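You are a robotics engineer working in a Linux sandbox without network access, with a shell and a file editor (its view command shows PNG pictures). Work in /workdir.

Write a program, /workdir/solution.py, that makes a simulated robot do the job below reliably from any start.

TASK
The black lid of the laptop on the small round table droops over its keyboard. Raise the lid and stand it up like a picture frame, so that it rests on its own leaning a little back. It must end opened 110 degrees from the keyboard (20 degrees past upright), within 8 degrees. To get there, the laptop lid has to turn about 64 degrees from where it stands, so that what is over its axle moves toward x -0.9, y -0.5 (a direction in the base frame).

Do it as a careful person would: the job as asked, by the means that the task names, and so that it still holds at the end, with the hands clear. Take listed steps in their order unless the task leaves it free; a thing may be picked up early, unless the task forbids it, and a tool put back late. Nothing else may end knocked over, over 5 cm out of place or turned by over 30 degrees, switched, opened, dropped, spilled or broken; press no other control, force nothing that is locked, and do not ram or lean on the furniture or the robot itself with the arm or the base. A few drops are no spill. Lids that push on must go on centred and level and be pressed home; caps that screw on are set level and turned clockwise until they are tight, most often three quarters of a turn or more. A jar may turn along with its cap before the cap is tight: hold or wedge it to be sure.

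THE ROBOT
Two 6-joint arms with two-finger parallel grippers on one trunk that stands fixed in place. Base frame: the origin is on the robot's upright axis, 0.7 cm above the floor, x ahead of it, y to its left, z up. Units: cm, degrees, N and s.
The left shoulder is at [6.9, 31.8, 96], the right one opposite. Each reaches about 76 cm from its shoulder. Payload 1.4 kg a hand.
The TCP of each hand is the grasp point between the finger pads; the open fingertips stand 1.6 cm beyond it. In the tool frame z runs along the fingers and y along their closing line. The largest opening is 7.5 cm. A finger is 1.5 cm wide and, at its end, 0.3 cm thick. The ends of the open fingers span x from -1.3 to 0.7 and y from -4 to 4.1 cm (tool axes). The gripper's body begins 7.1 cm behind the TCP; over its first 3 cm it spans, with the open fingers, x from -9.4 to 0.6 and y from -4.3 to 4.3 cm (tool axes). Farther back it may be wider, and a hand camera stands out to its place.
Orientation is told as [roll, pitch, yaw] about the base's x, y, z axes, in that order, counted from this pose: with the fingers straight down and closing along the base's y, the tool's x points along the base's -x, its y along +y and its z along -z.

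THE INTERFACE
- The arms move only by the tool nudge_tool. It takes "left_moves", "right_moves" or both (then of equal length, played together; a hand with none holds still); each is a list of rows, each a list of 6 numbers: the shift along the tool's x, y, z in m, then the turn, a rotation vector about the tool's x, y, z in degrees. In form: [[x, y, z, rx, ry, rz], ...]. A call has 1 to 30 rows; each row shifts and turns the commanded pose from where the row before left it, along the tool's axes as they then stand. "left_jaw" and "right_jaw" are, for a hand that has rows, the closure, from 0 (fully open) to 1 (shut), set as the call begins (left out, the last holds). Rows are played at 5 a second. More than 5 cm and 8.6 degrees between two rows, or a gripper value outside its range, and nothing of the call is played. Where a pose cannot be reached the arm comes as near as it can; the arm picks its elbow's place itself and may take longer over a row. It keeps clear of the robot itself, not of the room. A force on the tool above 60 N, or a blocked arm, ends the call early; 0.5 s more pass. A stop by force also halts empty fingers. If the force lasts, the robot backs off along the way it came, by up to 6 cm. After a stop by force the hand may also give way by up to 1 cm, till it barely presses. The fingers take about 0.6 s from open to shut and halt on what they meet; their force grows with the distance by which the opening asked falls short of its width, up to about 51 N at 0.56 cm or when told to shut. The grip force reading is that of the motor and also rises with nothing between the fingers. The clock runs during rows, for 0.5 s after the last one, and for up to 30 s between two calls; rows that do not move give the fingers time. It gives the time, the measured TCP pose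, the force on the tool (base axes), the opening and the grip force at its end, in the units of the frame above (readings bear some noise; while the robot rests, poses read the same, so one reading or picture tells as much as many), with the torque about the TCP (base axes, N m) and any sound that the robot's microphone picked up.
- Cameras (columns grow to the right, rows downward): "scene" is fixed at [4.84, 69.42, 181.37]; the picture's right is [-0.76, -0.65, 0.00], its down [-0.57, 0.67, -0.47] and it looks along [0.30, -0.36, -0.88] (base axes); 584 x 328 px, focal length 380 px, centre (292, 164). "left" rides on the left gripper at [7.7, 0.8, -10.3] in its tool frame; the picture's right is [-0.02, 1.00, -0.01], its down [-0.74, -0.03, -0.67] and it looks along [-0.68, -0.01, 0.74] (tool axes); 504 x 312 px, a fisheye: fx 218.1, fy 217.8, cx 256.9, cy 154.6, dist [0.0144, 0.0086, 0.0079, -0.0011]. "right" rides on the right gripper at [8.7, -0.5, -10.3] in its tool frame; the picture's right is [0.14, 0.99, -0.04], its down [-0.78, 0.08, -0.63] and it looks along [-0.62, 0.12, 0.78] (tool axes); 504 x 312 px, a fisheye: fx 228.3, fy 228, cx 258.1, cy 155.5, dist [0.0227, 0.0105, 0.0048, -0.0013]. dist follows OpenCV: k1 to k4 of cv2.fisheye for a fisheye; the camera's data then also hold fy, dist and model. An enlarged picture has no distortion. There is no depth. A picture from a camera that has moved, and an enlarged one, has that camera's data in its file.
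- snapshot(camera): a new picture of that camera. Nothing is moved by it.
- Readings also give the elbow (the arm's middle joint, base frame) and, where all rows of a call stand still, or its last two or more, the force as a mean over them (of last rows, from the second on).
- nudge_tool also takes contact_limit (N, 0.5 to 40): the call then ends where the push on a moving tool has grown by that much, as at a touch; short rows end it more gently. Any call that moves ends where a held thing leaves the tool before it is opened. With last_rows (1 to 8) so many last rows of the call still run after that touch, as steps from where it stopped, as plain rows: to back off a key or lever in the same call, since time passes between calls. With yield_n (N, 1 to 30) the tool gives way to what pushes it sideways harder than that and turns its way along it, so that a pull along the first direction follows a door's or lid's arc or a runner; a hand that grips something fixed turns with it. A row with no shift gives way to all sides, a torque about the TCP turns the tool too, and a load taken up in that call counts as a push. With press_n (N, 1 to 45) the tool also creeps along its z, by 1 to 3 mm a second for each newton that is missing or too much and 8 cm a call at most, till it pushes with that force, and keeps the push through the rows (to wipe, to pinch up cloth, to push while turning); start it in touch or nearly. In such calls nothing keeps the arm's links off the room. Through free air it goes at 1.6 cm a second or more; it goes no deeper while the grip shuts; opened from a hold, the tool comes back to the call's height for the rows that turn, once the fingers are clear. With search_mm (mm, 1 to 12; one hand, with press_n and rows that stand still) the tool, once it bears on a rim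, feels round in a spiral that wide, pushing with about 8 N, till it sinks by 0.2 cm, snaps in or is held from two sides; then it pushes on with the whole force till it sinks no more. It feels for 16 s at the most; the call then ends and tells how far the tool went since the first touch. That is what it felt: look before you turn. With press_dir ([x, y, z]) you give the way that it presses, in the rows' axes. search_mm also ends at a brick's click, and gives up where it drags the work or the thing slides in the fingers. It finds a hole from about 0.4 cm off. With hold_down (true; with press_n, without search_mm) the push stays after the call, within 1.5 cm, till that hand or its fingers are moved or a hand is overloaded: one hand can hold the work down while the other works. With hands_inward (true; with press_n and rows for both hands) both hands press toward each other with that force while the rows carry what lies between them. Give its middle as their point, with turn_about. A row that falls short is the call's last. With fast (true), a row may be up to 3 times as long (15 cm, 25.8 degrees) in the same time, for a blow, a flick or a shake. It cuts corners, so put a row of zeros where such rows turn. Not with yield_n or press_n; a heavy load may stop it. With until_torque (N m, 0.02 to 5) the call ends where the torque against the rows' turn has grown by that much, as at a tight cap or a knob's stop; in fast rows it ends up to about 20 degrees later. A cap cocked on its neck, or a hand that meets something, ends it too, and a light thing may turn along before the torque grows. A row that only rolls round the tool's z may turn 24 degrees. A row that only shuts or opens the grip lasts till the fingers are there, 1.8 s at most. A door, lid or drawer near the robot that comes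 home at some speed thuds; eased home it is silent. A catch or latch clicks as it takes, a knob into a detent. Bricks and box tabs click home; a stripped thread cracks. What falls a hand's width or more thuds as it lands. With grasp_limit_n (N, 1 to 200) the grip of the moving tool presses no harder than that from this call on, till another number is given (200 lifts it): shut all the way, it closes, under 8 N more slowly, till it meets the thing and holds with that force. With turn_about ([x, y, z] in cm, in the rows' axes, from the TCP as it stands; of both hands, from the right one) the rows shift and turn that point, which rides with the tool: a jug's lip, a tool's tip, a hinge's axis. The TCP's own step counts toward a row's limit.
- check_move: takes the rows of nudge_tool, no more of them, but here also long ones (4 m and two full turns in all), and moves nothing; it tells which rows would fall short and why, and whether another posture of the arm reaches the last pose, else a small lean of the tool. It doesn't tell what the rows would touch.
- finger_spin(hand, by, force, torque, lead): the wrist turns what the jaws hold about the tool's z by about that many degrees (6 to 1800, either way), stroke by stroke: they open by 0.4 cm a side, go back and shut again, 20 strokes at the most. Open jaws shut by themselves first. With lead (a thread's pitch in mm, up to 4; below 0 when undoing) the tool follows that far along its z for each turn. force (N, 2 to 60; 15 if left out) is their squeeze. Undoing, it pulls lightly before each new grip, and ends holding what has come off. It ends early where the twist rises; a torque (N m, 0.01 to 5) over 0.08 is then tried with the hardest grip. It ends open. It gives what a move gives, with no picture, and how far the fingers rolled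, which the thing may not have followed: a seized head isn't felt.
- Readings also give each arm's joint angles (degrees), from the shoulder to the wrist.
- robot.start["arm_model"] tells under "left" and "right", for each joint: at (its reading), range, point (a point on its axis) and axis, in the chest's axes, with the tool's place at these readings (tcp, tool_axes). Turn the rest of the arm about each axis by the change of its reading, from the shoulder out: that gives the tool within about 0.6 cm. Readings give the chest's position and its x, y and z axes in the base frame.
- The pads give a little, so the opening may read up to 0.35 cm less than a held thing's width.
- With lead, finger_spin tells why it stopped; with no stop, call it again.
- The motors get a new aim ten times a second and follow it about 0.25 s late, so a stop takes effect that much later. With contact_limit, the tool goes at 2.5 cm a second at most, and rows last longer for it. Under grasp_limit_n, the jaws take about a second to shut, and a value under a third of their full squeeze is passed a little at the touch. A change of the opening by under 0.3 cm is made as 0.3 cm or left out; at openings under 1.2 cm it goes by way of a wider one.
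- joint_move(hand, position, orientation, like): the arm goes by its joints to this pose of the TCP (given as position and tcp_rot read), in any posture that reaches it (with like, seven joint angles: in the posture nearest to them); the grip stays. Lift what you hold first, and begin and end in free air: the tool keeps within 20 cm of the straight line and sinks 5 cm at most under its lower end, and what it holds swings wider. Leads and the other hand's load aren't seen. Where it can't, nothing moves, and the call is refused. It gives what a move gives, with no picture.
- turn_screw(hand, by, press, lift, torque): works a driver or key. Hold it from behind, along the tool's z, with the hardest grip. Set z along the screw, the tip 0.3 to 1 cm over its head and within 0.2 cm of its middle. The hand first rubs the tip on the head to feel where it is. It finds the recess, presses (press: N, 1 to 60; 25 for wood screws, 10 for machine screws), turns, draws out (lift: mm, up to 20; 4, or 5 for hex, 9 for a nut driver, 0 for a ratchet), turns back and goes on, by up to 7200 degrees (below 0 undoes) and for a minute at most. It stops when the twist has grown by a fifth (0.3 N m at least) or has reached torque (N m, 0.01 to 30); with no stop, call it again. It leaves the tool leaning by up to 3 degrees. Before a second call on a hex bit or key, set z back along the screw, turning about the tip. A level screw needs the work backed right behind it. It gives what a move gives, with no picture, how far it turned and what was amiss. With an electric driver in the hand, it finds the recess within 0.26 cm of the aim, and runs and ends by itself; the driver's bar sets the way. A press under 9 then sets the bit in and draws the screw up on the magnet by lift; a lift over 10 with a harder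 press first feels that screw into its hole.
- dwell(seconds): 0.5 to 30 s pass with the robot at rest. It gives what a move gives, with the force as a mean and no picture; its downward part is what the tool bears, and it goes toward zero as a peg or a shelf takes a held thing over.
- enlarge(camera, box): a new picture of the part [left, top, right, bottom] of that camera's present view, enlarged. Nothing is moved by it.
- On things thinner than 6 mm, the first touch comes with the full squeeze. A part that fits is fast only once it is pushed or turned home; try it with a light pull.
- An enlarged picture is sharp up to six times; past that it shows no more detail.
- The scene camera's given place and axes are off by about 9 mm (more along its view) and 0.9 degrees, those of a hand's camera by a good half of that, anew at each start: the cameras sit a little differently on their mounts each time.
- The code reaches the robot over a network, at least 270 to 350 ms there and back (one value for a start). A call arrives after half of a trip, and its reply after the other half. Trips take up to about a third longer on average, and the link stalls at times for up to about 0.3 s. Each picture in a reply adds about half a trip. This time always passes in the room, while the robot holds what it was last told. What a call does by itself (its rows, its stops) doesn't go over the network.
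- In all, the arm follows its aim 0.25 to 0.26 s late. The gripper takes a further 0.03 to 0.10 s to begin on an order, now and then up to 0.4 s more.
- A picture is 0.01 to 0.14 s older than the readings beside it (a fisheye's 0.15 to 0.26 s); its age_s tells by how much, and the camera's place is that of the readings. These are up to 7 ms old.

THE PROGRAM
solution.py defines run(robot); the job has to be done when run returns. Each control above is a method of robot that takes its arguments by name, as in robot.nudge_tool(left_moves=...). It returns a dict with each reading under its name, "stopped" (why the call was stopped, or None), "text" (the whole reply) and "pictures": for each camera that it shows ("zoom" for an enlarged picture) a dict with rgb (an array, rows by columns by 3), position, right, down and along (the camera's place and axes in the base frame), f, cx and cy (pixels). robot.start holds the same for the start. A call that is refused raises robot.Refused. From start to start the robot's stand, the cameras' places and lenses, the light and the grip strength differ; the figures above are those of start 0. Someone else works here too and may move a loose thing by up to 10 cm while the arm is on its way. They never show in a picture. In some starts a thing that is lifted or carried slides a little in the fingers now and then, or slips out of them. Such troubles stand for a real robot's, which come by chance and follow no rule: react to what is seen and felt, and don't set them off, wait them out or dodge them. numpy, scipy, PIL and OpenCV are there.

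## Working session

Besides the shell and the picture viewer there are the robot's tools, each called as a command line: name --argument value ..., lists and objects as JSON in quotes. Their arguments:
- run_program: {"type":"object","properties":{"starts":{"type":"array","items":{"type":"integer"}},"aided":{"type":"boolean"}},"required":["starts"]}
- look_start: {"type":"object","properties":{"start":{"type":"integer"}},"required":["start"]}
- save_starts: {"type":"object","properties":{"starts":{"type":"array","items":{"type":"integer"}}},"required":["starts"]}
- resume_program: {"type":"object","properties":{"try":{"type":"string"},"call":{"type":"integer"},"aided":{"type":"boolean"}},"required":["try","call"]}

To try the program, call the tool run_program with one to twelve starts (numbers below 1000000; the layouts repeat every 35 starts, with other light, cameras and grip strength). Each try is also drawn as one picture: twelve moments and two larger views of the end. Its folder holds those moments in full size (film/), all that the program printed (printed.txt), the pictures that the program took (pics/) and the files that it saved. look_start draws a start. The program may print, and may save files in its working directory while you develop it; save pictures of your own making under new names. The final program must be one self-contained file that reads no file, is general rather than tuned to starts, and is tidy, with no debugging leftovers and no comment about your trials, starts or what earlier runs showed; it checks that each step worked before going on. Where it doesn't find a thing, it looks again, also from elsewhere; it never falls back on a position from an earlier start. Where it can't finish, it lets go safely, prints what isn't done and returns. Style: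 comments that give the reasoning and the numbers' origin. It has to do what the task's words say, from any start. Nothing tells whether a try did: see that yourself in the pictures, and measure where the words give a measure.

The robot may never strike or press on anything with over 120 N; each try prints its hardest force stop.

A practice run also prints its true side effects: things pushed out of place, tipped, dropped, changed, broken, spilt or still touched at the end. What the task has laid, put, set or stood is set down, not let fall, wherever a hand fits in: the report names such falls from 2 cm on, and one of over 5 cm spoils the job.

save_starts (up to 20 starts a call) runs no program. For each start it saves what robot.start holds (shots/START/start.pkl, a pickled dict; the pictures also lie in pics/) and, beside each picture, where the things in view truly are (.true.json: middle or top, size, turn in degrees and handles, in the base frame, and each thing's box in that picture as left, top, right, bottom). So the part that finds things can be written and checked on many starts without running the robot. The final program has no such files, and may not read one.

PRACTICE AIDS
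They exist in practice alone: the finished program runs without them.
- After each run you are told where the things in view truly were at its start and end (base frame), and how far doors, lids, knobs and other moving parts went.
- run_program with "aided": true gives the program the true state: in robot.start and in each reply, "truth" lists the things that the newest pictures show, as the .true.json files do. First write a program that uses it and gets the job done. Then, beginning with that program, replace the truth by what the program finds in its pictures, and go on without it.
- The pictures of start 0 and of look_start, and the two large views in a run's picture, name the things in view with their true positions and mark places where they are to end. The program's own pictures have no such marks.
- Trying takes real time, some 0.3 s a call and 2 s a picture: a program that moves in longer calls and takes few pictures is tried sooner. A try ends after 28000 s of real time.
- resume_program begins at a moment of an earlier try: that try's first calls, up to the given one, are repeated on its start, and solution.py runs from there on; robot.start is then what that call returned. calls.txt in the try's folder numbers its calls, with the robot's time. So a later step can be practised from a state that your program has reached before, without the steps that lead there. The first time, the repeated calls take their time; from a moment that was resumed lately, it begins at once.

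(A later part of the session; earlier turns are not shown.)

```bash
cd /workdir && cat sim.py && cat batch.py try1.py st7.py lib.py
```

```text
"""Own rough model of the arms, the table and the laptop, for trying controllers offline."""
import mujoco, pickle, sys, time
from geo import *
class Refused(Exception): pass
def S(v): return ' '.join('%.5f'%x for x in np.ravel(v))
def finger(s):
    V=[]
    for z,xs,t0,t1 in [(1.6,(.7,-.6),0,.25),(0,(.7,-2),0,.55),(-2,(.7,-3.8),0,1.1),(-4,(.7,-6),0,2.),(-6.3,(.7,-9.4),0,2.8)]:
        V.append([(x,s*t,z) for x in xs for t in (t0,t1)])
    return [np.array(V[i]+V[i+1])/100 for i in range(4)]
class Sim:
    Refused=Refused
    def __init__(s,n,tau=3.,mu=.33,mut=.3,pad=.9,seed=0,err=1.,mass=1.,flex=.075,fr=1.,at=None):
        rng=np.random.default_rng(seed+1000*n)
        s.start=pickle.load(open(f'/workdir/shots/{n}/start.pkl','rb'));s.T=things(n)
        s.O,f,h,s.th0=lidframe(s.T['laptop lid']);s.A=np.c_[f,h,UP];s.flex=flex
        if at: s.O=np.r_[at[:2],s.O[2]];s.A=rot(UP,np.radians(at[2]));s.th0=at[3];s.T={}
        s.arms={k:Arm(s,k) for k in('left','right')}
        s.off={k:err*rng.normal(size=6)*[.2,.2,.3,1.5,1.5,1.5] for k in s.arms}
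        X='';ACT='';EQ=''
        ME=''.join(f'<mesh name="f{j}{i}" vertex="{S(v)}"/>' for j,sg in enumerate((1,-1)) for i,v in enumerate(finger(sg)))
        for k,a in s.arms.items():
            ct='contype="2" conaffinity="5"' if k=='left' else 'contype="4" conaffinity="3"'
            for i in range(6):
                X+=f'<body name="{k}{i}" gravcomp="1"><inertial pos="{S(a.pt[i]/100)}" mass="{[1,1,1,.5,.4,.3][i]}" diaginertia=".002 .002 .002"/><joint name="{k}{i}" pos="{S(a.pt[i]/100)}" axis="{S(a.ax[i])}" range="{S(np.radians(a.rng[i]-a.at[i]))}" armature=".05" damping="{[8,8,8,1,1,1][i]}" frictionloss="{fr*[.8,.8,.8,.08,.08,.08][i]}"/>'
                ACT+=f'<position name="{k}{i}" joint="{k}{i}" kp="{KJ[i]/(1+flex)}"/>'
                if i in(1,2): X+=f'<geom name="{k}link{i}" type="capsule" fromto="{S(a.pt[i]/100)} {S(a.pt[i+1]/100)}" size=".035" {ct}/>'
                if i==3: X+=f'<geom name="{k}link3" type="capsule" fromto="{S(a.pt[3]/100)} {S((a.tcp+a.R@[-4.5,0,-16.5])/100+(a.pt[4]-a.tcp-a.R@[-4.5,0,-16.5])/np.linalg.norm(a.pt[4]-a.tcp-a.R@[-4.5,0,-16.5])*.045)}" size=".034" {ct}/>'
            q=Rot.from_matrix(a.R).as_quat()
            X+=f'<body name="{k}tool" pos="{S(a.tcp/100)}" quat="{S(np.r_[q[3],q[:3]])}" gravcomp="1"><inertial pos="0 0 -.1" mass=".3" diaginertia=".001 .001 .001"/>'
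            X+=f'<geom name="{k}plate" type="box" pos="-.044 0 -.082" size=".05 .043 .011" {ct}/><geom name="{k}motor" type="cylinder" pos="-.045 0 -.14" size=".031 .047" {ct}/><geom name="{k}cam" type="box" pos=".09 0 -.118" size=".017 .017 .017" {ct}/><geom name="{k}brk" type="box" pos=".035 0 -.122" size=".045 .006 .004" {ct}/>'
            for j,sg in enumerate((1,-1)):
                X+=f'<body name="{k}f{j}" gravcomp="1"><inertial pos="0 0 0" mass=".1" diaginertia=".0001 .0001 .0001"/><joint name="{k}f{j}" type="slide" axis="0 {sg} 0" range="0 .0375" armature="1" damping="100"/>'+''.join(f'<geom name="{k}f{j}_{i}" type="mesh" mesh="f{j}{i}" {ct}/>' for i in range(4))+f'<geom name="{k}f{j}_p" type="box" pos="-.0015 {sg*.0006} -.004" size=".0075 .0008 .0197" friction="{pad} .002 .0001" {ct}/></body>'
            EQ+=f'<joint joint1="{k}f0" joint2="{k}f1" solref=".005 1"/>'
            ACT+=f'<position name="{k}jaw" joint="{k}f0" kp="36000" forcerange="-102 102"/>'
            X+='</body>'*7
        q=Rot.from_matrix(s.A).as_quat();Q=S(np.r_[q[3],q[:3]]);W=lambda p:S((s.O+s.A@p)/100)
        OB=''
        for nm,t in s.T.items():
            if nm in('water bottle','bottle cap'): OB+=f'<geom name="{nm}" type="cylinder" pos="{S(np.array(t["centre"])/100)}" size="{t["size"][0]/200} {t["size"][2]/200}"/>'
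            if nm in('small parts box','parts carton'): OB+=f'<geom name="{nm}" type="box" pos="{S(np.array(t["centre"])/100)}" size="{S(np.array(t["size"])/200)}" euler="0 0 {np.radians(t["yaw"])}"/>'
        xml=f'''<mujoco><compiler angle="radian"/><option timestep=".002" integrator="implicitfast" cone="elliptic" impratio="10" noslip_iterations="3"/>
<default><geom friction="{mu} .002 .0001" solref=".006 1" contype="1" conaffinity="7"/></default><asset>{ME}</asset><worldbody><light pos="0 0 3"/>
<geom name="table" type="box" pos="{W([-1,3,-3.5])}" quat="{Q}" size=".31 .29 .02" friction="{mut} .002 .0001" priority="1" rgba="1 .5 0 1"/>{OB}{X}
<body name="base" pos="{W([0,0,0])}" quat="{Q}"><freejoint name="base"/><geom name="base" type="box" pos=".115 0 -.0075" size=".114 .148 .0075" mass="{.9*mass}"/>
<body name="lid"><joint name="lid" axis="0 -1 0" range="0 2.27" frictionloss="{tau}" damping=".05" armature=".002" solreffriction=".005 1" solimpfriction=".99 .999 .001"/><geom name="lid" type="box" pos=".1115 0 .0048" size=".1115 .148 .0035" mass="{.42*mass}" rgba=".1 .1 .1 1"/></body></body>
</worldbody><equality>{EQ}</equality><actuator>{ACT}</actuator></mujoco>'''
        s.m=m=mujoco.MjModel.from_xml_string(xml);s.d=d=mujoco.MjData(m)
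        d.joint('lid').qpos[0]=np.radians(s.th0)
        s.ji={k:[m.joint(f'{k}{i}').qposadr[0] for i in range(6)] for k in s.arms}
        s.ai={k:[m.actuator(f'{k}{i}').id for i in range(6)] for k in s.arms}
        s.w={k:7.5 for k in s.arms};s.wg=dict(s.w);s.gl={k:51. for k in s.arms}
        for k in s.arms:
            d.joint(k+'f0').qpos[0]=d.joint(k+'f1').qpos[0]=.0375;d.actuator(k+'jaw').ctrl[0]=.0375
            d.qpos[s.ji[k]]=np.radians(s.off[k])
        s.tipg={m.geom(f'{k}f{j}_{i}').id:(k,pad if i=='p' else mu) for k in s.arms for j in(0,1) for i in(0,'p')}
        for g in s.tipg: m.geom_priority[g]=2
        s.hits={};s.maxtilt=0;s.maxlead=0;s.blocked=0;s.calls=0
        s.play({k:a.q for k,a in s.arms.items()},.3)
        s.start=dict(s.start);s.start['truth']=s.truth()
    def qm(s,k):
        a=s.arms[k];qt=np.degrees(s.d.qpos[s.ji[k]])+a.at-s.off[k];return qt+s.flex/(1+s.flex)*(a.q-qt)
    def play(s,goal,T):
        n=max(1,int(T/.02));q0={k:a.q.copy() for k,a in s.arms.items()}
        for i in range(n):
            for k,a in s.arms.items():
                a.q=q0[k]+(goal.get(k,q0[k])-q0[k])*(i+1)/n
                s.d.ctrl[s.ai[k]]=np.radians(a.q-a.at+s.off[k])
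                s.w[k]+=np.clip(s.wg[k]-s.w[k],-.25,.25);j=s.m.actuator(k+'jaw');s.d.ctrl[j.id]=s.w[k]/200;j.forcerange[:]=[-2*s.gl[k],2*s.gl[k]]
            mujoco.mj_step(s.m,s.d,10)
            for (g1,g2),fr in zip(s.d.contact.geom,s.d.contact.frame):
                for g in(g1,g2):
                    if g in s.tipg:
                        k,mu=s.tipg[g];s.m.geom_friction[g,0]=mu if abs(s.d.body(k+'tool').xmat[1::3]@fr[:3])>.65 else .02
        for (a,b),F in s.contacts().items(): s.hits[a,b]=max(s.hits.get((a,b),0),np.linalg.norm(F[0]))
        s.maxtilt=max(s.maxtilt,s.state()[4])
    def contacts(s):
        C={};f=np.zeros(6)
        for i in range(s.d.ncon):
            c=s.d.contact[i];a,b=s.m.geom(c.geom1).name,s.m.geom(c.geom2).name
            mujoco.mj_contactForce(s.m,s.d,i,f);F=c.frame.reshape(3,3).T@f[:3]
            if not a.startswith(('left','right')):a,b,F=b,a,-F
            if (a,b) in(('base','table'),('table','base')) or f[0]<.05:continue
            k=(a.split('_')[0],b);o=C.get(k,[np.zeros(3),np.zeros(3),0]);C[k]=[o[0]+F@s.A,o[1]+f[0]*((c.pos*100-s.O)@s.A),o[2]+f[0]]
        return {k:(v[0],v[1]/v[2]) for k,v in C.items()}
    def state(s):
        b=s.d.body('base');R=s.A.T@b.xmat.reshape(3,3);c=(b.xpos*100-s.O)@s.A+R@[11.5,0,0]-[11.5,0,0]
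        return np.degrees(s.d.joint('lid').qpos[0]),c[0],c[1],np.degrees(np.arctan2(R[1,0],R[0,0])),np.degrees(np.arccos(min(1,R[2,2])))
    def show(s): return 'th %.1f d(%.1f %.1f) yaw %.1f tilt %.1f '%s.state()+' '.join(f'{a}>{b} {F.round(0)}@{p.round(0)}' for (a,b),(F,p) in s.contacts().items())
    def truth(s):
        b=s.d.body('base');R=b.xmat.reshape(3,3)
        return [dict(name='laptop lid',axis=list(-R[:,1]),pivot=list(b.xpos*100-14.8*R[:,1]),now=s.state()[0])]
    def read(s,stopped=None):
        r=dict(time=s.d.time,stopped=stopped,pictures={},text='')
        for k,a in s.arms.items():
            q=s.qm(k);p,R,P,X=a.fk(q);Jm=np.r_[np.cross(X,(p-P)/100).T,X.T]
            W=-np.linalg.lstsq(Jm.T,KJ*np.radians(a.q-q),rcond=1e-3)[0]
            r.update({k+'_position':list(p),k+'_tcp_rot':list(Rot.from_matrix(R@R0).as_euler('xyz',degrees=True)),k+'_joint angles':list(np.insert(q,2,0)),k+'_width':round(float(s.d.joint(k+'f0').qpos[0]*200),2),k+'_contact_force':list(W[:3]),k+'_wrist_torque':list(W[3:])})
        return r
    def solve(s,a,p,R,q):
        for _ in range(8):
            p1,R1,P,X=a.fk(q);e=np.r_[p-p1,15*Rot.from_matrix(R@R1.T).as_rotvec()]
            if np.abs(e).max()<1e-3:break
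            Jm=np.r_[np.cross(X,p1-P).T,15*X.T];q=np.clip(q+np.degrees(Jm.T@np.linalg.solve(Jm@Jm.T+.05*np.eye(6),e)),a.rng[:,0],a.rng[:,1])
        return q
    def nudge_tool(s,left_moves=None,right_moves=None,left_jaw=None,right_jaw=None,grasp_limit_n=None,**kw):
        M={k:v for k,v in(('left',left_moves),('right',right_moves)) if v};s.calls+=1
        for k,j in(('left',left_jaw),('right',right_jaw)):
            if j is not None and k in M:
                if not 0<=j<=1: raise Refused('jaw')
                s.wg[k]=7.5*(1-j)
            if grasp_limit_n and k in M:s.gl[k]=min(51,grasp_limit_n)
        n=len(next(iter(M.values())));assert n<=30
        for i in range(n):
            g={}
            for k,rows in M.items():
                a=s.arms[k];x=np.array(rows[i]);assert np.linalg.norm(x[:3])<=.05 and np.linalg.norm(x[3:])<=8.6
                a.cp=a.cp+a.cR@x[:3]*100;a.cR=a.cR@Rot.from_rotvec(x[3:],degrees=True).as_matrix();g[k]=s.solve(a,a.cp,a.cR,a.q)
            s.play(g,.2)
            for k in M:
                a=s.arms[k];q=s.qm(k);lead=np.linalg.norm(a.fk(q)[0]-a.cp)+.5*np.linalg.norm(rv(a.fk(q)[1].T@a.cR));s.maxlead=max(s.maxlead,lead*(i==n-1))
                if lead>40 and i==n-1:
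                    s.blocked+=1;G={x:s.qm(x) for x in M}
                    for x in M: s.arms[x].cp,s.arms[x].cR=s.arms[x].fk(G[x])[:2]
                    s.play(G,.1);s.play({},.5);return s.read(f'stopped ({k} hand): the arm was blocked')
        s.play({},.5);return s.read()
    def dwell(s,seconds): s.play({},seconds);return s.read()
    def snapshot(s,camera):
        r=s.read();r['truth']=s.truth();return r
import os;os.environ['OMP_NUM_THREADS']='1';os.environ['OPENBLAS_NUM_THREADS']='1'
import sys,multiprocessing as mp,try1,numpy as np
def w(a):
    try: return str({k:v for k,v in a.get('P',{}).items() if k!='nolever'} or '')+str(a.get('at',''))+' '+try1.one(**dict(dict(err=0),**a))
    except Exception as e:
        import traceback;return f'{a} EXC {traceback.format_exc()[-300:]}'
def R(n,seed,lo=.6,hi=4.8,**k):
    g=np.random.default_rng(n*100+seed);return dict(dict(n=n,seed=seed,err=1,noise=1,tau=g.uniform(lo,hi),pad=g.uniform(.4,.9),mut=g.uniform(.26,.36)),**k)
if __name__=='__main__':
    with mp.Pool(2,maxtasksperchild=1) as p:
        for r in p.imap(w,eval(sys.argv[1])): 
            print(r.replace("'",""),flush=True)
            if "EXC" in r: break
import re,sys,job,core
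from sim import *
def one(n,verbose=False,noise=0,P={},**kw):
    core.P.update(P)
    s=Sim(n,**kw);rng=np.random.default_rng(n+kw.get('seed',0));e=rng.normal(size=5)*noise;rec={}
    def look(j,tag):
        O,f,h,th=lidframe(s.truth()[0]);return core.Laptop(O+e[:3]*[.5,.5,.4],np.degrees(np.arctan2(f[1],f[0]))+e[3],th+1.5*e[4])
    def log(j,tag,**k):
        rec.setdefault(tag,s.state())
        if verbose and re.match(verbose,tag):print(tag,' '.join('%s %.0f'%x for x in k.items()),'w%.1f|'%(j.left.width),re.sub(r'\S*>table \[.*?\]@\[.*?\]|left|ight|\.(?=[ \]])'+('' if P.get('at') else r'|@\[.*?\]'),'',s.show()).replace('  ',' ').replace('  ',' ').replace('[ ','['))
    job.LOG=log
    try: job.run(s,look);msg=''
    except core.Halted as x: msg=str(x)
    bad={k:round(v) for k,v in s.hits.items() if k[1] not in('lid','base','table') or not k[0][-2:] in('f0','f1','te','or')}
    return f"{n} "+' '.join('%s %.2g'%(k,kw[k]) for k in('tau','pad','mut') if k in kw)+''.join(f'|{t[:3]} %.0f (%.1f %.1f) y%.0f'%rec[t][:4] for t in('levered','drew','pulled','open','end') if t in rec)+f' tilt {s.maxtilt:.0f} lead {s.maxlead:.0f} t {s.d.time:.0f} {bad or ""} {msg}'
if __name__=='__main__':
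    A=sys.argv+['{}']*3
    print(one(int(A[1]),A[3],tau=float(A[2]),P=eval(A[4]),**dict(dict(err=0),**eval(A[5]))))
from job import *
import geo,sys
np.set_printoptions(precision=1,suppress=True,linewidth=200)
def lap(s):
    O,f,h,th=geo.lidframe(geo.things(s)['laptop lid']);return Laptop(O,np.degrees(np.arctan2(f[1],f[0])),th)
if __name__=='__main__':
  for s in map(int,sys.argv[1:]):
    L=lap(s);a=Arm(geo.FakeRobot(s).start,'right');print(s)
    q=a.reach(L.world(SPOT),pointing(L,70,40,10),np.array([5,70,45,30,40,-25.]),lower_tip(0))
    for th in (40,46,52,58,64,70,74):
        w=np.interp(th,[46,64],[0,7.5]);q=lever_pose(a,L,th,w,SPOT,q);p,r=a.pose(q);C=L.local(p+np.array([upper_heel(w),[.7,w/2+2.8,-6.3],[-9.4,4.3,-9.3],[.6,4.3,-9.3]])@r.T);u,n=lid_axes(th);Rl=L.axes.T@r
        e=Rotation.from_matrix(Rl).as_euler('ZYZ',degrees=True)-[0,90,0]
        print(' ',th,L.local(p+r@lower_tip(w)),'n',C@n,'h',C[:,1],'r',(C@u)[[0,2]],'ypr',e.round(0),'q',q.round(0))
def lid_distance(points, angle):
    beyond = np.c_[-HALF_WIDTH - points[:, 1], SCREEN - points @ lid_axes(angle)[1]]
    return np.linalg.norm(np.maximum(beyond, 0), axis=1) + np.minimum(beyond.max(axis=1), 0)
import numpy as np,pickle
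from scipy.spatial.transform import Rotation as Rot
from scipy.optimize import least_squares
np.set_printoptions(precision=2,suppress=True,linewidth=200)
J=[0,1,3,4,5,6]
R0=np.diag([-1.,1,-1])
def rot(axis,a):
    x,y,z=axis; K=np.array([[0,-z,y],[z,0,-x],[-y,x,0]])
    return np.eye(3)+np.sin(a)*K+(1-np.cos(a))*K@K
def rpy2R(a): return Rot.from_euler('xyz',a,degrees=True).as_matrix()@R0
def rv(R): return np.degrees(Rot.from_matrix(R).as_rotvec())
class Arm:
    def __init__(s,robot,side):
        start=robot.start; s.robot=robot; s.side=side
        m=start['arm_model'][side]; c=np.array(start['chest position']); A=np.array(start['chest axes']).T
        s.at=np.array(m['at'])[J]; s.rng=np.array(m['range'])[J]
        s.pt=np.array(m['point'])[J]@A.T+c; s.ax=np.array(m['axis'])[J]@A.T
        s.ax/=np.linalg.norm(s.ax,axis=1)[:,None]
        s.tcp=A@np.array(m['tcp'])+c; s.R=Rot.from_matrix(A@np.array(m['tool_axes']).T).as_matrix()
        s.q=s.at.copy(); s.cp,s.cR=s.fk(s.q)[:2]; s.last=start
    def fk(s,q):
        R=np.eye(3);t=np.zeros(3);P=[];X=[]
        for i in range(6):
            P.append(R@s.pt[i]+t);X.append(R@s.ax[i])
            r=rot(s.ax[i],np.radians(q[i]-s.at[i]))
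            t=t+R@(s.pt[i]-r@s.pt[i]);R=R@r
        return R@s.tcp+t,R@s.R,np.array(P),np.array(X)
    def ik(s,p,R,q0,wr=0.3):
        def f(q):
            a,B=s.fk(q)[:2]; return np.r_[a-p,wr*rv(R.T@B),0.001*(q-q0)]
        lo=s.rng[:,0]+3;hi=s.rng[:,1]-3; lo[2]=22
        r=least_squares(f,np.clip(q0,lo+.1,hi-.1),bounds=(lo,hi)); return r.x,np.linalg.norm(r.fun[:3]),np.linalg.norm(r.fun[3:6])/wr
    def rows(s,qs,ds=3.,da=6.):
        rows=[];q=s.q;p,R=s.cp,s.cR
        for q1 in qs:
            n=1
            while True:
                ps=[s.fk(q+(q1-q)*k/n)[:2] for k in range(n+1)]
                if all(np.linalg.norm(a[0]-b[0])<=ds and np.linalg.norm(rv(a[1].T@b[1]))<=da for a,b in zip(ps,ps[1:])):break
                n+=1
            for p1,R1 in ps[1:]:
                rows.append([*(R.T@(p1-p)/100),*rv(R.T@R1)]);p,R=p1,R1
            q=q1
        s.q=q;s.cp,s.cR=p,R
        return [[float(v) for v in r] for r in rows]
    def go(s,qs,jaw=None,ds=3.,da=6.,**kw):
        rows=s.rows(qs,ds,da)
        for i in range(0,len(rows),30):
            a={s.side+'_moves':rows[i:i+30],**kw}
            if jaw is not None:a[s.side+'_jaw']=jaw
            r=s.last=s.robot.nudge_tool(**a)
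            if r['stopped']: print('STOPPED',r['stopped']);break
        s.report();return r
    def report(s):
        r=s.last;p=np.array(r[s.side+'_position']);R=rpy2R(r[s.side+'_tcp_rot']);q=np.array(r[s.side+'_joint angles'])[J]
        a,B=s.fk(q)[:2]
        print(f"t={r['time']:.1f} p",p,'dp',p-s.cp,'dR',rv(R@s.cR.T),'dq',q-s.q,'F',r[s.side+'_contact_force'],'w',r[s.side+'_width'],'fkerr',round(np.linalg.norm(a-p),2),round(np.linalg.norm(rv(B.T@R)),2))
def truth(r,name):
    t=r.get('truth') or []
    if isinstance(t,dict): t=t.get('things',[])
    for x in t:
        if x['name']==name:return x
def lidframe(l):
    h=-np.array(l['axis']);h/=np.linalg.norm(h); f=np.cross(h,[0,0,1]); return np.array(l['pivot'])+14.8*h,f,h,l['now']
KJ=np.array([80,80,80,10,10,10.])
def offset(a,q,pt,F,M=(0,0,0)):
    """joint offsets (deg) that make the arm at q exert force F (N) at world point pt (cm) and moment M (Nm)"""
    p,R,P,X=a.fk(q)
    tau=np.array([X[i]@(np.cross((pt-P[i])/100,F)+M) for i in range(6)])
    return np.degrees(tau/KJ)
def both(robot,goals,jaws={},ds=2.,da=4.,hold=0,**kw):
    """goals: {arm: q}; straight in joint space, played together"""
    n=1
    while True:
        P={a:[a.fk(a.q+(q-a.q)*k/n)[:2] for k in range(n+1)] for a,q in goals.items()}
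        if all(np.linalg.norm(x[0]-y[0])<=ds and np.linalg.norm(rv(x[1].T@y[1]))<=da for ps in P.values() for x,y in zip(ps,ps[1:])):break
        n+=1
    rows={}
    for a,ps in P.items():
        p,R=a.cp,a.cR;rr=[]
        for p1,R1 in ps[1:]:
            rr.append([float(v) for v in (*(R.T@(p1-p)/100),*rv(R.T@R1))]);p,R=p1,R1
        rows[a]=rr+[[0.]*6]*hold;a.cp,a.cR,a.q=p,R,goals[a]
    for i in range(0,n+hold,30):
        r=robot.nudge_tool(**{a.side+'_moves':rr[i:i+30] for a,rr in rows.items()},**{a.side+'_jaw':v for a,v in jaws.items()},**kw)
        for a in goals:a.last=r
        if r['stopped']: print('STOPPED',r['stopped']);raise SystemExit
    return r
def meas(a,r): return np.array(r[a.side+'_joint angles'])[J]
def lim(a,q,o,qm=None,mx=21.):
    p=a.fk(q if qm is None else qm)[0]
    while np.linalg.norm(a.fk(q+o)[0]-p)>mx:o=o*.97
    return q+o
```

View /workdir/start0/pics/000_scene.png

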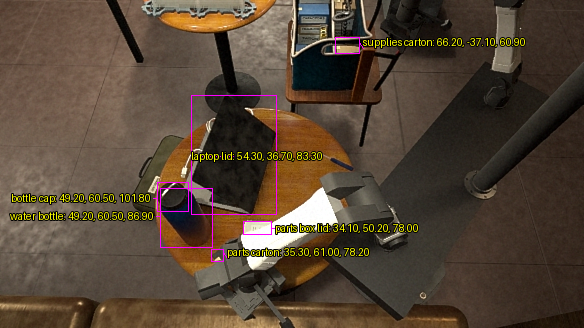

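```bash
cd /workdir && time python batch.py "[R(n,1) for n in (1,2,4,5,6,10,11,12,14,16,17,20,22,23,26,27,29,30,33,34)]"
```

```text
 1 tau 4.6 pad 0.58 mut 0.34|dre 63 (-12.8 -0.8) y-6|pul 63 (-0.0 0.0) y0|ope 107 (-13.0 -0.7) y-6|end 107 (-2.2 -0.7) y-5 tilt 0 lead 37 t 191  
 2 tau 4.8 pad 0.67 mut 0.31|lev 62 (0.3 0.1) y1|dre 63 (-8.4 -1.6) y-0|pul 63 (1.4 0.0) y3|ope 108 (-8.7 -1.4) y0|end 108 (-1.2 0.0) y7 tilt 0 lead 37 t 201  
 4 tau 3.5 pad 0.59 mut 0.27|lev 66 (-0.5 -0.2) y-2|pul 106 (-0.9 -0.2) y-2|ope 106 (-0.9 -0.2) y-2|end 106 (-0.9 -0.2) y-2 tilt 5 lead 37 t 110  
 5 tau 4.8 pad 0.72 mut 0.3|lev 56 (0.1 0.0) y0|dre 56 (-10.1 -0.0) y-1|pul 105 (-10.7 0.1) y-1|ope 105 (-10.7 0.1) y-1|end 105 (-1.7 -0.7) y-2 tilt 4 lead 38 t 181  
 6 tau 4.1 pad 0.4 mut 0.33|pul 107 (-0.2 0.2) y1|ope 108 (-0.1 0.3) y2|end 108 (-0.1 0.3) y2 tilt 0 lead 37 t 98  
 10 tau 3.2 pad 0.41 mut 0.28|lev 60 (-0.4 0.1) y-1|dre 60 (-13.4 0.6) y-1|pul 110 (-13.9 0.8) y0|ope 110 (-13.9 0.8) y0|end 110 (-2.5 0.1) y-2 tilt 0 lead 38 t 202  
 11 tau 4.3 pad 0.44 mut 0.34|lev 46 (-0.8 -0.2) y-3|dre 46 (-13.0 -0.7) y-1|pul 50 (-19.0 -0.4) y4|ope 92 (-20.8 -0.3) y7|end 92 (-2.2 -0.7) y4 tilt 7 lead 38 t 391 {(rightcam, lid): 7} 
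 12 tau 2.5 pad 0.5 mut 0.29|dre 62 (-10.6 -1.5) y-2|pul 62 (0.1 0.0) y1|ope 107 (-10.6 -1.4) y-1|end 107 (-1.6 -0.5) y1 tilt 0 lead 37 t 171  
 14 tau 3.8 pad 0.55 mut 0.28|lev 58 (-0.9 -0.1) y-2|dre 58 (-12.8 -0.2) y-2|pul 109 (-13.3 -0.0) y-1|ope 109 (-13.3 -0.0) y-1|end 109 (-2.9 0.1) y0 tilt 0 lead 37 t 198 {(rightcam, lid): 0} 
 16 tau 1.6 pad 0.77 mut 0.33|lev 67 (0.0 -0.0) y0|pul 106 (1.2 0.0) y3|ope 114 (1.2 0.1) y3|end 114 (1.2 0.1) y3 tilt 0 lead 38 t 133 {(rightcam, lid): 9} 
 17 tau 2.3 pad 0.55 mut 0.33|lev 68 (-0.4 0.0) y-1|pul 108 (-0.2 0.1) y-0|ope 108 (-0.2 0.1) y-0|end 108 (-0.2 0.1) y-0 tilt 0 lead 37 t 103  
 20 tau 2.4 pad 0.5 mut 0.31|lev 70 (0.0 0.0) y0|pul 111 (0.1 0.0) y0|ope 111 (0.1 0.0) y0|end 111 (0.1 0.0) y0 tilt 0 lead 37 t 98  
 22 tau 3.7 pad 0.47 mut 0.33|lev 62 (-0.3 0.0) y-1|dre 63 (-12.4 -0.3) y-1|pul 108 (-12.8 -0.1) y-1|ope 108 (-12.8 -0.1) y-1|end 108 (-2.4 -0.2) y2 tilt 0 lead 37 t 177  
 23 tau 3.7 pad 0.82 mut 0.3|lev 57 (0.0 -0.0) y-0|dre 57 (-11.3 -0.3) y-1 tilt 0 lead 40 t 127  stopped (left hand): the arm was blocked
 26 tau 1.5 pad 0.63 mut 0.32|lev 70 (-0.1 -0.0) y-0|pul 109 (0.0 0.1) y0|ope 109 (0.0 0.1) y0|end 109 (0.0 0.1) y0 tilt 0 lead 37 t 96  
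 27 tau 2.8 pad 0.9 mut 0.27|lev 63 (-0.5 -0.0) y-0|dre 63 (-11.4 0.0) y-1|pul 109 (-11.3 0.0) y-1|ope 109 (-11.3 0.0) y-1|end 109 (-3.0 0.2) y1 tilt 0 lead 37 t 172 {(rightcam, table): 6} 
 29 tau 2.9 pad 0.56 mut 0.34|lev 67 (0.0 -0.0) y-0|pul 110 (0.2 0.1) y1|ope 110 (0.2 0.1) y1|end 110 (0.2 0.1) y1 tilt 0 lead 37 t 103  
 30 tau 4.5 pad 0.81 mut 0.34|dre 66 (-7.0 0.2) y-1|pul 66 (-0.1 0.1) y0|ope 106 (-7.4 0.4) y-1|end 106 (-2.5 0.4) y0 tilt 0 lead 37 t 146  
 33 tau 2.5 pad 0.66 mut 0.3|lev 48 (-0.3 2.7) y2|dre 48 (-0.9 2.2) y-0|pul 48 (-0.5 2.2) y0|ope 109 (-7.1 -2.3) y-22 tilt 11 lead 41 t 263 {(lid, small parts box): 20} stopped (left hand): the arm was blocked
 34 tau 4.7 pad 0.54 mut 0.34|lev 53 (-1.0 0.1) y-3|dre 53 (-8.3 0.2) y-3|pul 58 (-12.2 0.8) y-3|ope 110 (-12.5 0.8) y-2|end 110 (-2.6 -0.5) y-2 tilt 5 lead 38 t 246  
real	0m59.305s
user	1m54.244s
sys	0m0.303s
```

run_program --starts '[10,12,16,34]' --aided true

```text
start 10: the program ran to its end; ended at 154 s after 93 calls; force stops 0; side effects: laptop was pushed out of place; laptop is still touched; laptop lid is still touched; picture: runs/032_start10/film.png
truly, at the start (base frame, cm): laptop lid middle [63.5, 1.9, 84.4], turned to 51.0 degrees (shut 0.0, open 130.0); parts carton middle [53.9, 34.1, 78.6], turned 126.0 degrees; parts box lid middle [56.4, 24.5, 78.6], turned 101.0 degrees; small parts box middle [56.4, 24.5, 76.3], turned 101.0 degrees; small screwdriver middle [31.6, 15.4, 74.5], turned -86.0 degrees; adapter lead middle [65.2, -19.7, 74.2]; small screwdriver middle [38.2, 3.6, 74.5], turned 146.0 degrees; water bottle middle [72.3, 26.3, 87.5], turned 123.0 degrees; bottle cap middle [72.3, 26.3, 102.3], turned 123.0 degrees; laptop middle [68.3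, 1.4, 74.6], turned 174.0 degrees
truly, at the end (base frame, cm): laptop lid middle [46.4, 2.4, 85.3], turned to 59.9 degrees (shut 0.0, open 130.0); laptop cable plug middle [52.1, -12.5, 74.7], turned -173.0 degrees; adapter lead middle [54.3, -18.5, 75.2]; usb adapter middle [59.8, -22.7, 74.5], turned 63.0 degrees; laptop middle [52.6, 3.2, 74.6], turned -173.0 degrees; usb cable middle [76.9, -9.3, 74.1]; small screwdriver middle [37.2, 3.9, 74.5], turned 157.0 degrees; laptop power key middle [43.1, 14.4, 75.5], slid to -0.0 (shut 0.0, open 0.1); parts box lid middle [56.4, 24.5, 78.6], turned 101.0 degrees; small parts box middle [56.4, 24.5, 76.3], turned 101.0 degrees; small screwdriver middle [31.6, 15.4, 74.5], turned -86.0 degrees; water bottle middle [72.3, 26.3, 87.5], turned 123.0 degrees; bottle cap middle [72.3, 26.3, 102.3], turned 123.0 degrees; parts carton middle [53.9, 34.1, 78.6], turned 126.0 degrees
truly, parts that move: laptop lid turns from 0 (shut) to 130 (open) degrees: 51 at the start, 50.6 to 59.9 on the way, 59.9 at the end; laptop power key slides from 0 (shut) to 1 (open) mm: -0 at the start, -0 to -0 on the way, -0 at the end
HALTED stopped in row 2 (right hand): the arm was blocked (hand on something outside); the commanded pose is now the measured one
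T 25.0 between th 58.7 d(0.2 0.7) yaw -1.7|between th 58.5 d(-12.6 -1.0) yaw 5.8

start 12: the program ran to its end; ended at 435 s after 265 calls; force stops 0; side effects: blue driver was pushed out of place; picture: runs/032_start12/film.png
truly, at the start (base frame, cm): laptop lid middle [63.2, -3.7, 85.3], turned to 62.1 degrees (shut 0.0, open 130.0); parts carton middle [60.1, 29.1, 78.1], turned 84.0 degrees; parts box lid middle [58.9, 18.2, 78.3], turned 109.0 degrees; small screwdriver middle [33.4, 11.7, 74.3], turned -48.0 degrees; small parts box middle [58.9, 18.2, 76.0], turned 109.0 degrees; adapter lead middle [65.4, -25.7, 74.0]; laptop cable plug middle [64.7, -19.7, 74.4], turned 170.0 degrees; small screwdriver middle [39.8, -2.2, 74.3], turned 116.0 degrees; water bottle middle [70.2, 20.7, 87.2], turned 85.0 degrees; bottle cap middle [70.2, 20.7, 102.1], turned 85.0 degrees; laptop middle [69.8, -4.8, 74.4], turned 170.0 degrees
truly, at the end (base frame, cm): laptop lid middle [61.2, -4.3, 85.4], turned to 64.1 degrees (shut 0.0, open 130.0); small screwdriver middle [44.9, -2.1, 74.3], turned -8.0 degrees; adapter lead middle [63.0, -26.4, 73.7]; small screwdriver middle [33.4, 11.7, 74.3], turned -48.0 degrees; laptop cable plug middle [62.9, -20.3, 74.4], turned 170.0 degrees; bottle cap middle [70.2, 20.7, 102.1], turned 85.0 degrees; parts box lid middle [58.9, 18.2, 78.3], turned 109.0 degrees; usb adapter middle [66.2, -29.4, 69.3], turned -5.0 degrees; small parts box middle [58.9, 18.2, 76.0], turned 109.0 degrees; water bottle middle [70.2, 20.7, 87.2], turned 85.0 degrees; parts carton middle [60.1, 29.1, 78.1], turned 84.0 degrees; laptop middle [68.2, -5.5, 74.4], turned 170.0 degrees
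truly, parts that move: laptop lid turns from 0 (shut) to 130 (open) degrees: 62.1 at the start, 61.7 to 64.7 on the way, 64.1 at the end; laptop power key slides from 0 (shut) to 1 (open) mm: -0 at the start, -0 to -0 on the way, -0 at the end
T 27.0 between th 62.2 d(-0.1 -0.0) yaw 0.6|between th 62.1 d(-12.6 -1.3) yaw 3.4|between th 63.0 d(-15.9 -1.3) yaw 5.2|between th 63.9 d(-17.1 -2.1) yaw 8.0|between th 64.2 d(-16.8 -2.6) yaw 9.2|between th 64.4 d(-16.4 -3.1) yaw 10.3|between th 64.6 d(-15.9 -3.5) yaw 10.9|end th 64.6 d(-15.9 -3.5) yaw 10.9|between th 64.4 d(-10.5 -1.3) yaw 2.8|between th 64.2 d(-4.5 -0.5) yaw -1.8|between th 64.1 d(-1.6 -0.9) yaw -0.1

start 16: the program ran to its end; ended at 254 s after 146 calls; force stops 0; side effects: laptop was pushed out of place; laptop is still touched; laptop lid is still touched; picture: runs/032_start16/film.png
truly, at the start (base frame, cm): laptop lid middle [63.4, -2.0, 84.5], turned to 61.0 degrees (shut 0.0, open 130.0); parts carton middle [55.9, 29.8, 78.0], turned 131.0 degrees; parts box lid middle [58.1, 19.6, 77.7], turned 104.0 degrees; small parts box middle [58.1, 19.6, 75.4], turned 104.0 degrees; small screwdriver middle [38.1, 11.0, 73.7], turned -33.0 degrees; small screwdriver middle [38.0, -2.8, 73.7], turned 144.0 degrees; adapter lead middle [65.8, -23.9, 73.3]; water bottle middle [75.8, 18.2, 86.6], turned 66.0 degrees; bottle cap middle [75.8, 18.2, 101.5], turned 66.0 degrees; usb cable middle [76.7, -14.4, 73.7]; laptop middle [69.8, -2.9, 73.8], turned 171.0 degrees
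truly, at the end (base frame, cm): laptop lid middle [49.9, -1.5, 85.1], turned to 68.0 degrees (shut 0.0, open 130.0); laptop cable plug middle [56.5, -16.4, 73.8], turned -175.0 degrees; adapter lead middle [58.1, -22.7, 74.0]; laptop middle [57.6, -0.8, 73.8], turned -175.0 degrees; usb adapter middle [62.7, -27.7, 72.2], turned 38.0 degrees; usb cable middle [74.5, -16.0, 72.9]; small screwdriver middle [38.0, -2.8, 73.7], turned 144.0 degrees; usb plug middle [83.9, -1.7, 73.4], turned 88.0 degrees; laptop power key middle [48.5, 10.7, 74.6], slid to -0.0 (shut 0.0, open 0.1); small screwdriver middle [38.1, 11.0, 73.7], turned -33.0 degrees; small parts box middle [58.1, 19.6, 75.4], turned 104.0 degrees; parts box lid middle [58.1, 19.6, 77.7], turned 104.0 degrees; water bottle middle [75.8, 18.2, 86.6], turned 66.0 degrees; bottle cap middle [75.8, 18.2, 101.5], turned 66.0 degrees; parts carton middle [55.9, 29.8, 78.0], turned 131.0 degrees
truly, parts that move: laptop lid turns from 0 (shut) to 130 (open) degrees: 61 at the start, 60.7 to 68 on the way, 68 at the end; laptop power key slides from 0 (shut) to 1 (open) mm: -0 at the start, -0 to -0 on the way, -0 at the end
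HALTED stopped in row 2 (right hand): the arm was blocked (hand on something outside); the commanded pose is now the measured one
T 28.0 between th 61.4 d(-0.0 0.3) yaw 0.0|between th 61.2 d(-10.5 -2.0) yaw 7.5|between th 64.5 d(-11.0 -2.0) yaw 9.2|between th 67.0 d(-11.3 -2.5) yaw 12.6

start 34: the program ran to its end; ended at 551 s after 320 calls; force stops 0; side effects: cable plug on the floor; usb cable on the floor; laptop was pushed out of place; cable plug was pushed out of place; usb cable was pushed out of place; picture: runs/032_start34/film.png
truly, at the start (base frame, cm): laptop lid middle [65.5, 0.5, 83.4], turned to 48.7 degrees (shut 0.0, open 130.0); parts carton middle [52.3, 31.9, 77.6], turned 138.0 degrees; parts box lid middle [59.6, 24.8, 77.8], turned 77.0 degrees; small screwdriver middle [34.5, 15.8, 73.8], turned -51.0 degrees; small parts box middle [59.6, 24.8, 75.5], turned 77.0 degrees; small screwdriver middle [39.2, -4.4, 73.8], turned 128.0 degrees; adapter lead middle [65.8, -21.1, 73.5]; water bottle middle [72.7, 22.0, 86.7], turned 105.0 degrees; bottle cap middle [72.7, 22.0, 101.6], turned 105.0 degrees
truly, at the end (base frame, cm): laptop lid middle [75.3, -1.0, 80.9], turned to 31.7 degrees (shut 0.0, open 130.0); bottle cap middle [72.7, 22.0, 101.6], turned 105.0 degrees; adapter lead middle [69.2, -21.5, 72.6]; laptop cable plug middle [70.1, -15.5, 73.9], turned 162.0 degrees; parts box lid middle [59.6, 24.8, 77.8], turned 77.0 degrees; water bottle middle [72.7, 22.0, 86.7], turned 105.0 degrees; small parts box middle [59.6, 24.8, 75.5], turned 77.0 degrees; usb adapter middle [69.4, -24.5, 66.9], turned -1.0 degrees; parts carton middle [52.3, 31.9, 77.6], turned 138.0 degrees; small screwdriver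 middle [34.5, 15.8, 73.8], turned -51.0 degrees; small screwdriver middle [39.2, -4.4, 73.8], turned 128.0 degrees; laptop middle [77.4, -1.7, 73.9], turned 162.0 degrees
truly, parts that move: laptop lid turns from 0 (shut) to 130 (open) degrees: 48.7 at the start, 31.7 to 55.8 on the way, 31.7 at the end; laptop power key slides from 0 (shut) to 1 (open) mm: -0 at the start, -0 to -0 on the way, -0 at the end
T 17.0 between th 55.8 d(-0.1 -0.0) yaw 0.0|between th 46.0 d(0.0 0.0) yaw 0.0|between th 45.0 d(0.9 -1.1) yaw 2.3|between th 42.5 d(0.8 -0.9) yaw 0.6|between th 40.5 d(2.2 -1.5) yaw 1.7|between th 39.7 d(3.2 -1.0) yaw 1.7|between th 38.2 d(4.7 0.1) yaw -2.4|between th 36.1 d(6.9 1.1) yaw -7.1|between th 34.6 d(7.3 1.4) yaw -8.3|between th 33.9 d(7.6 1.5) yaw -8.9|between th 31.7 d(7.6 1.6) yaw -8.9|end th 31.7 d(7.6 1.6) yaw -8.9
```

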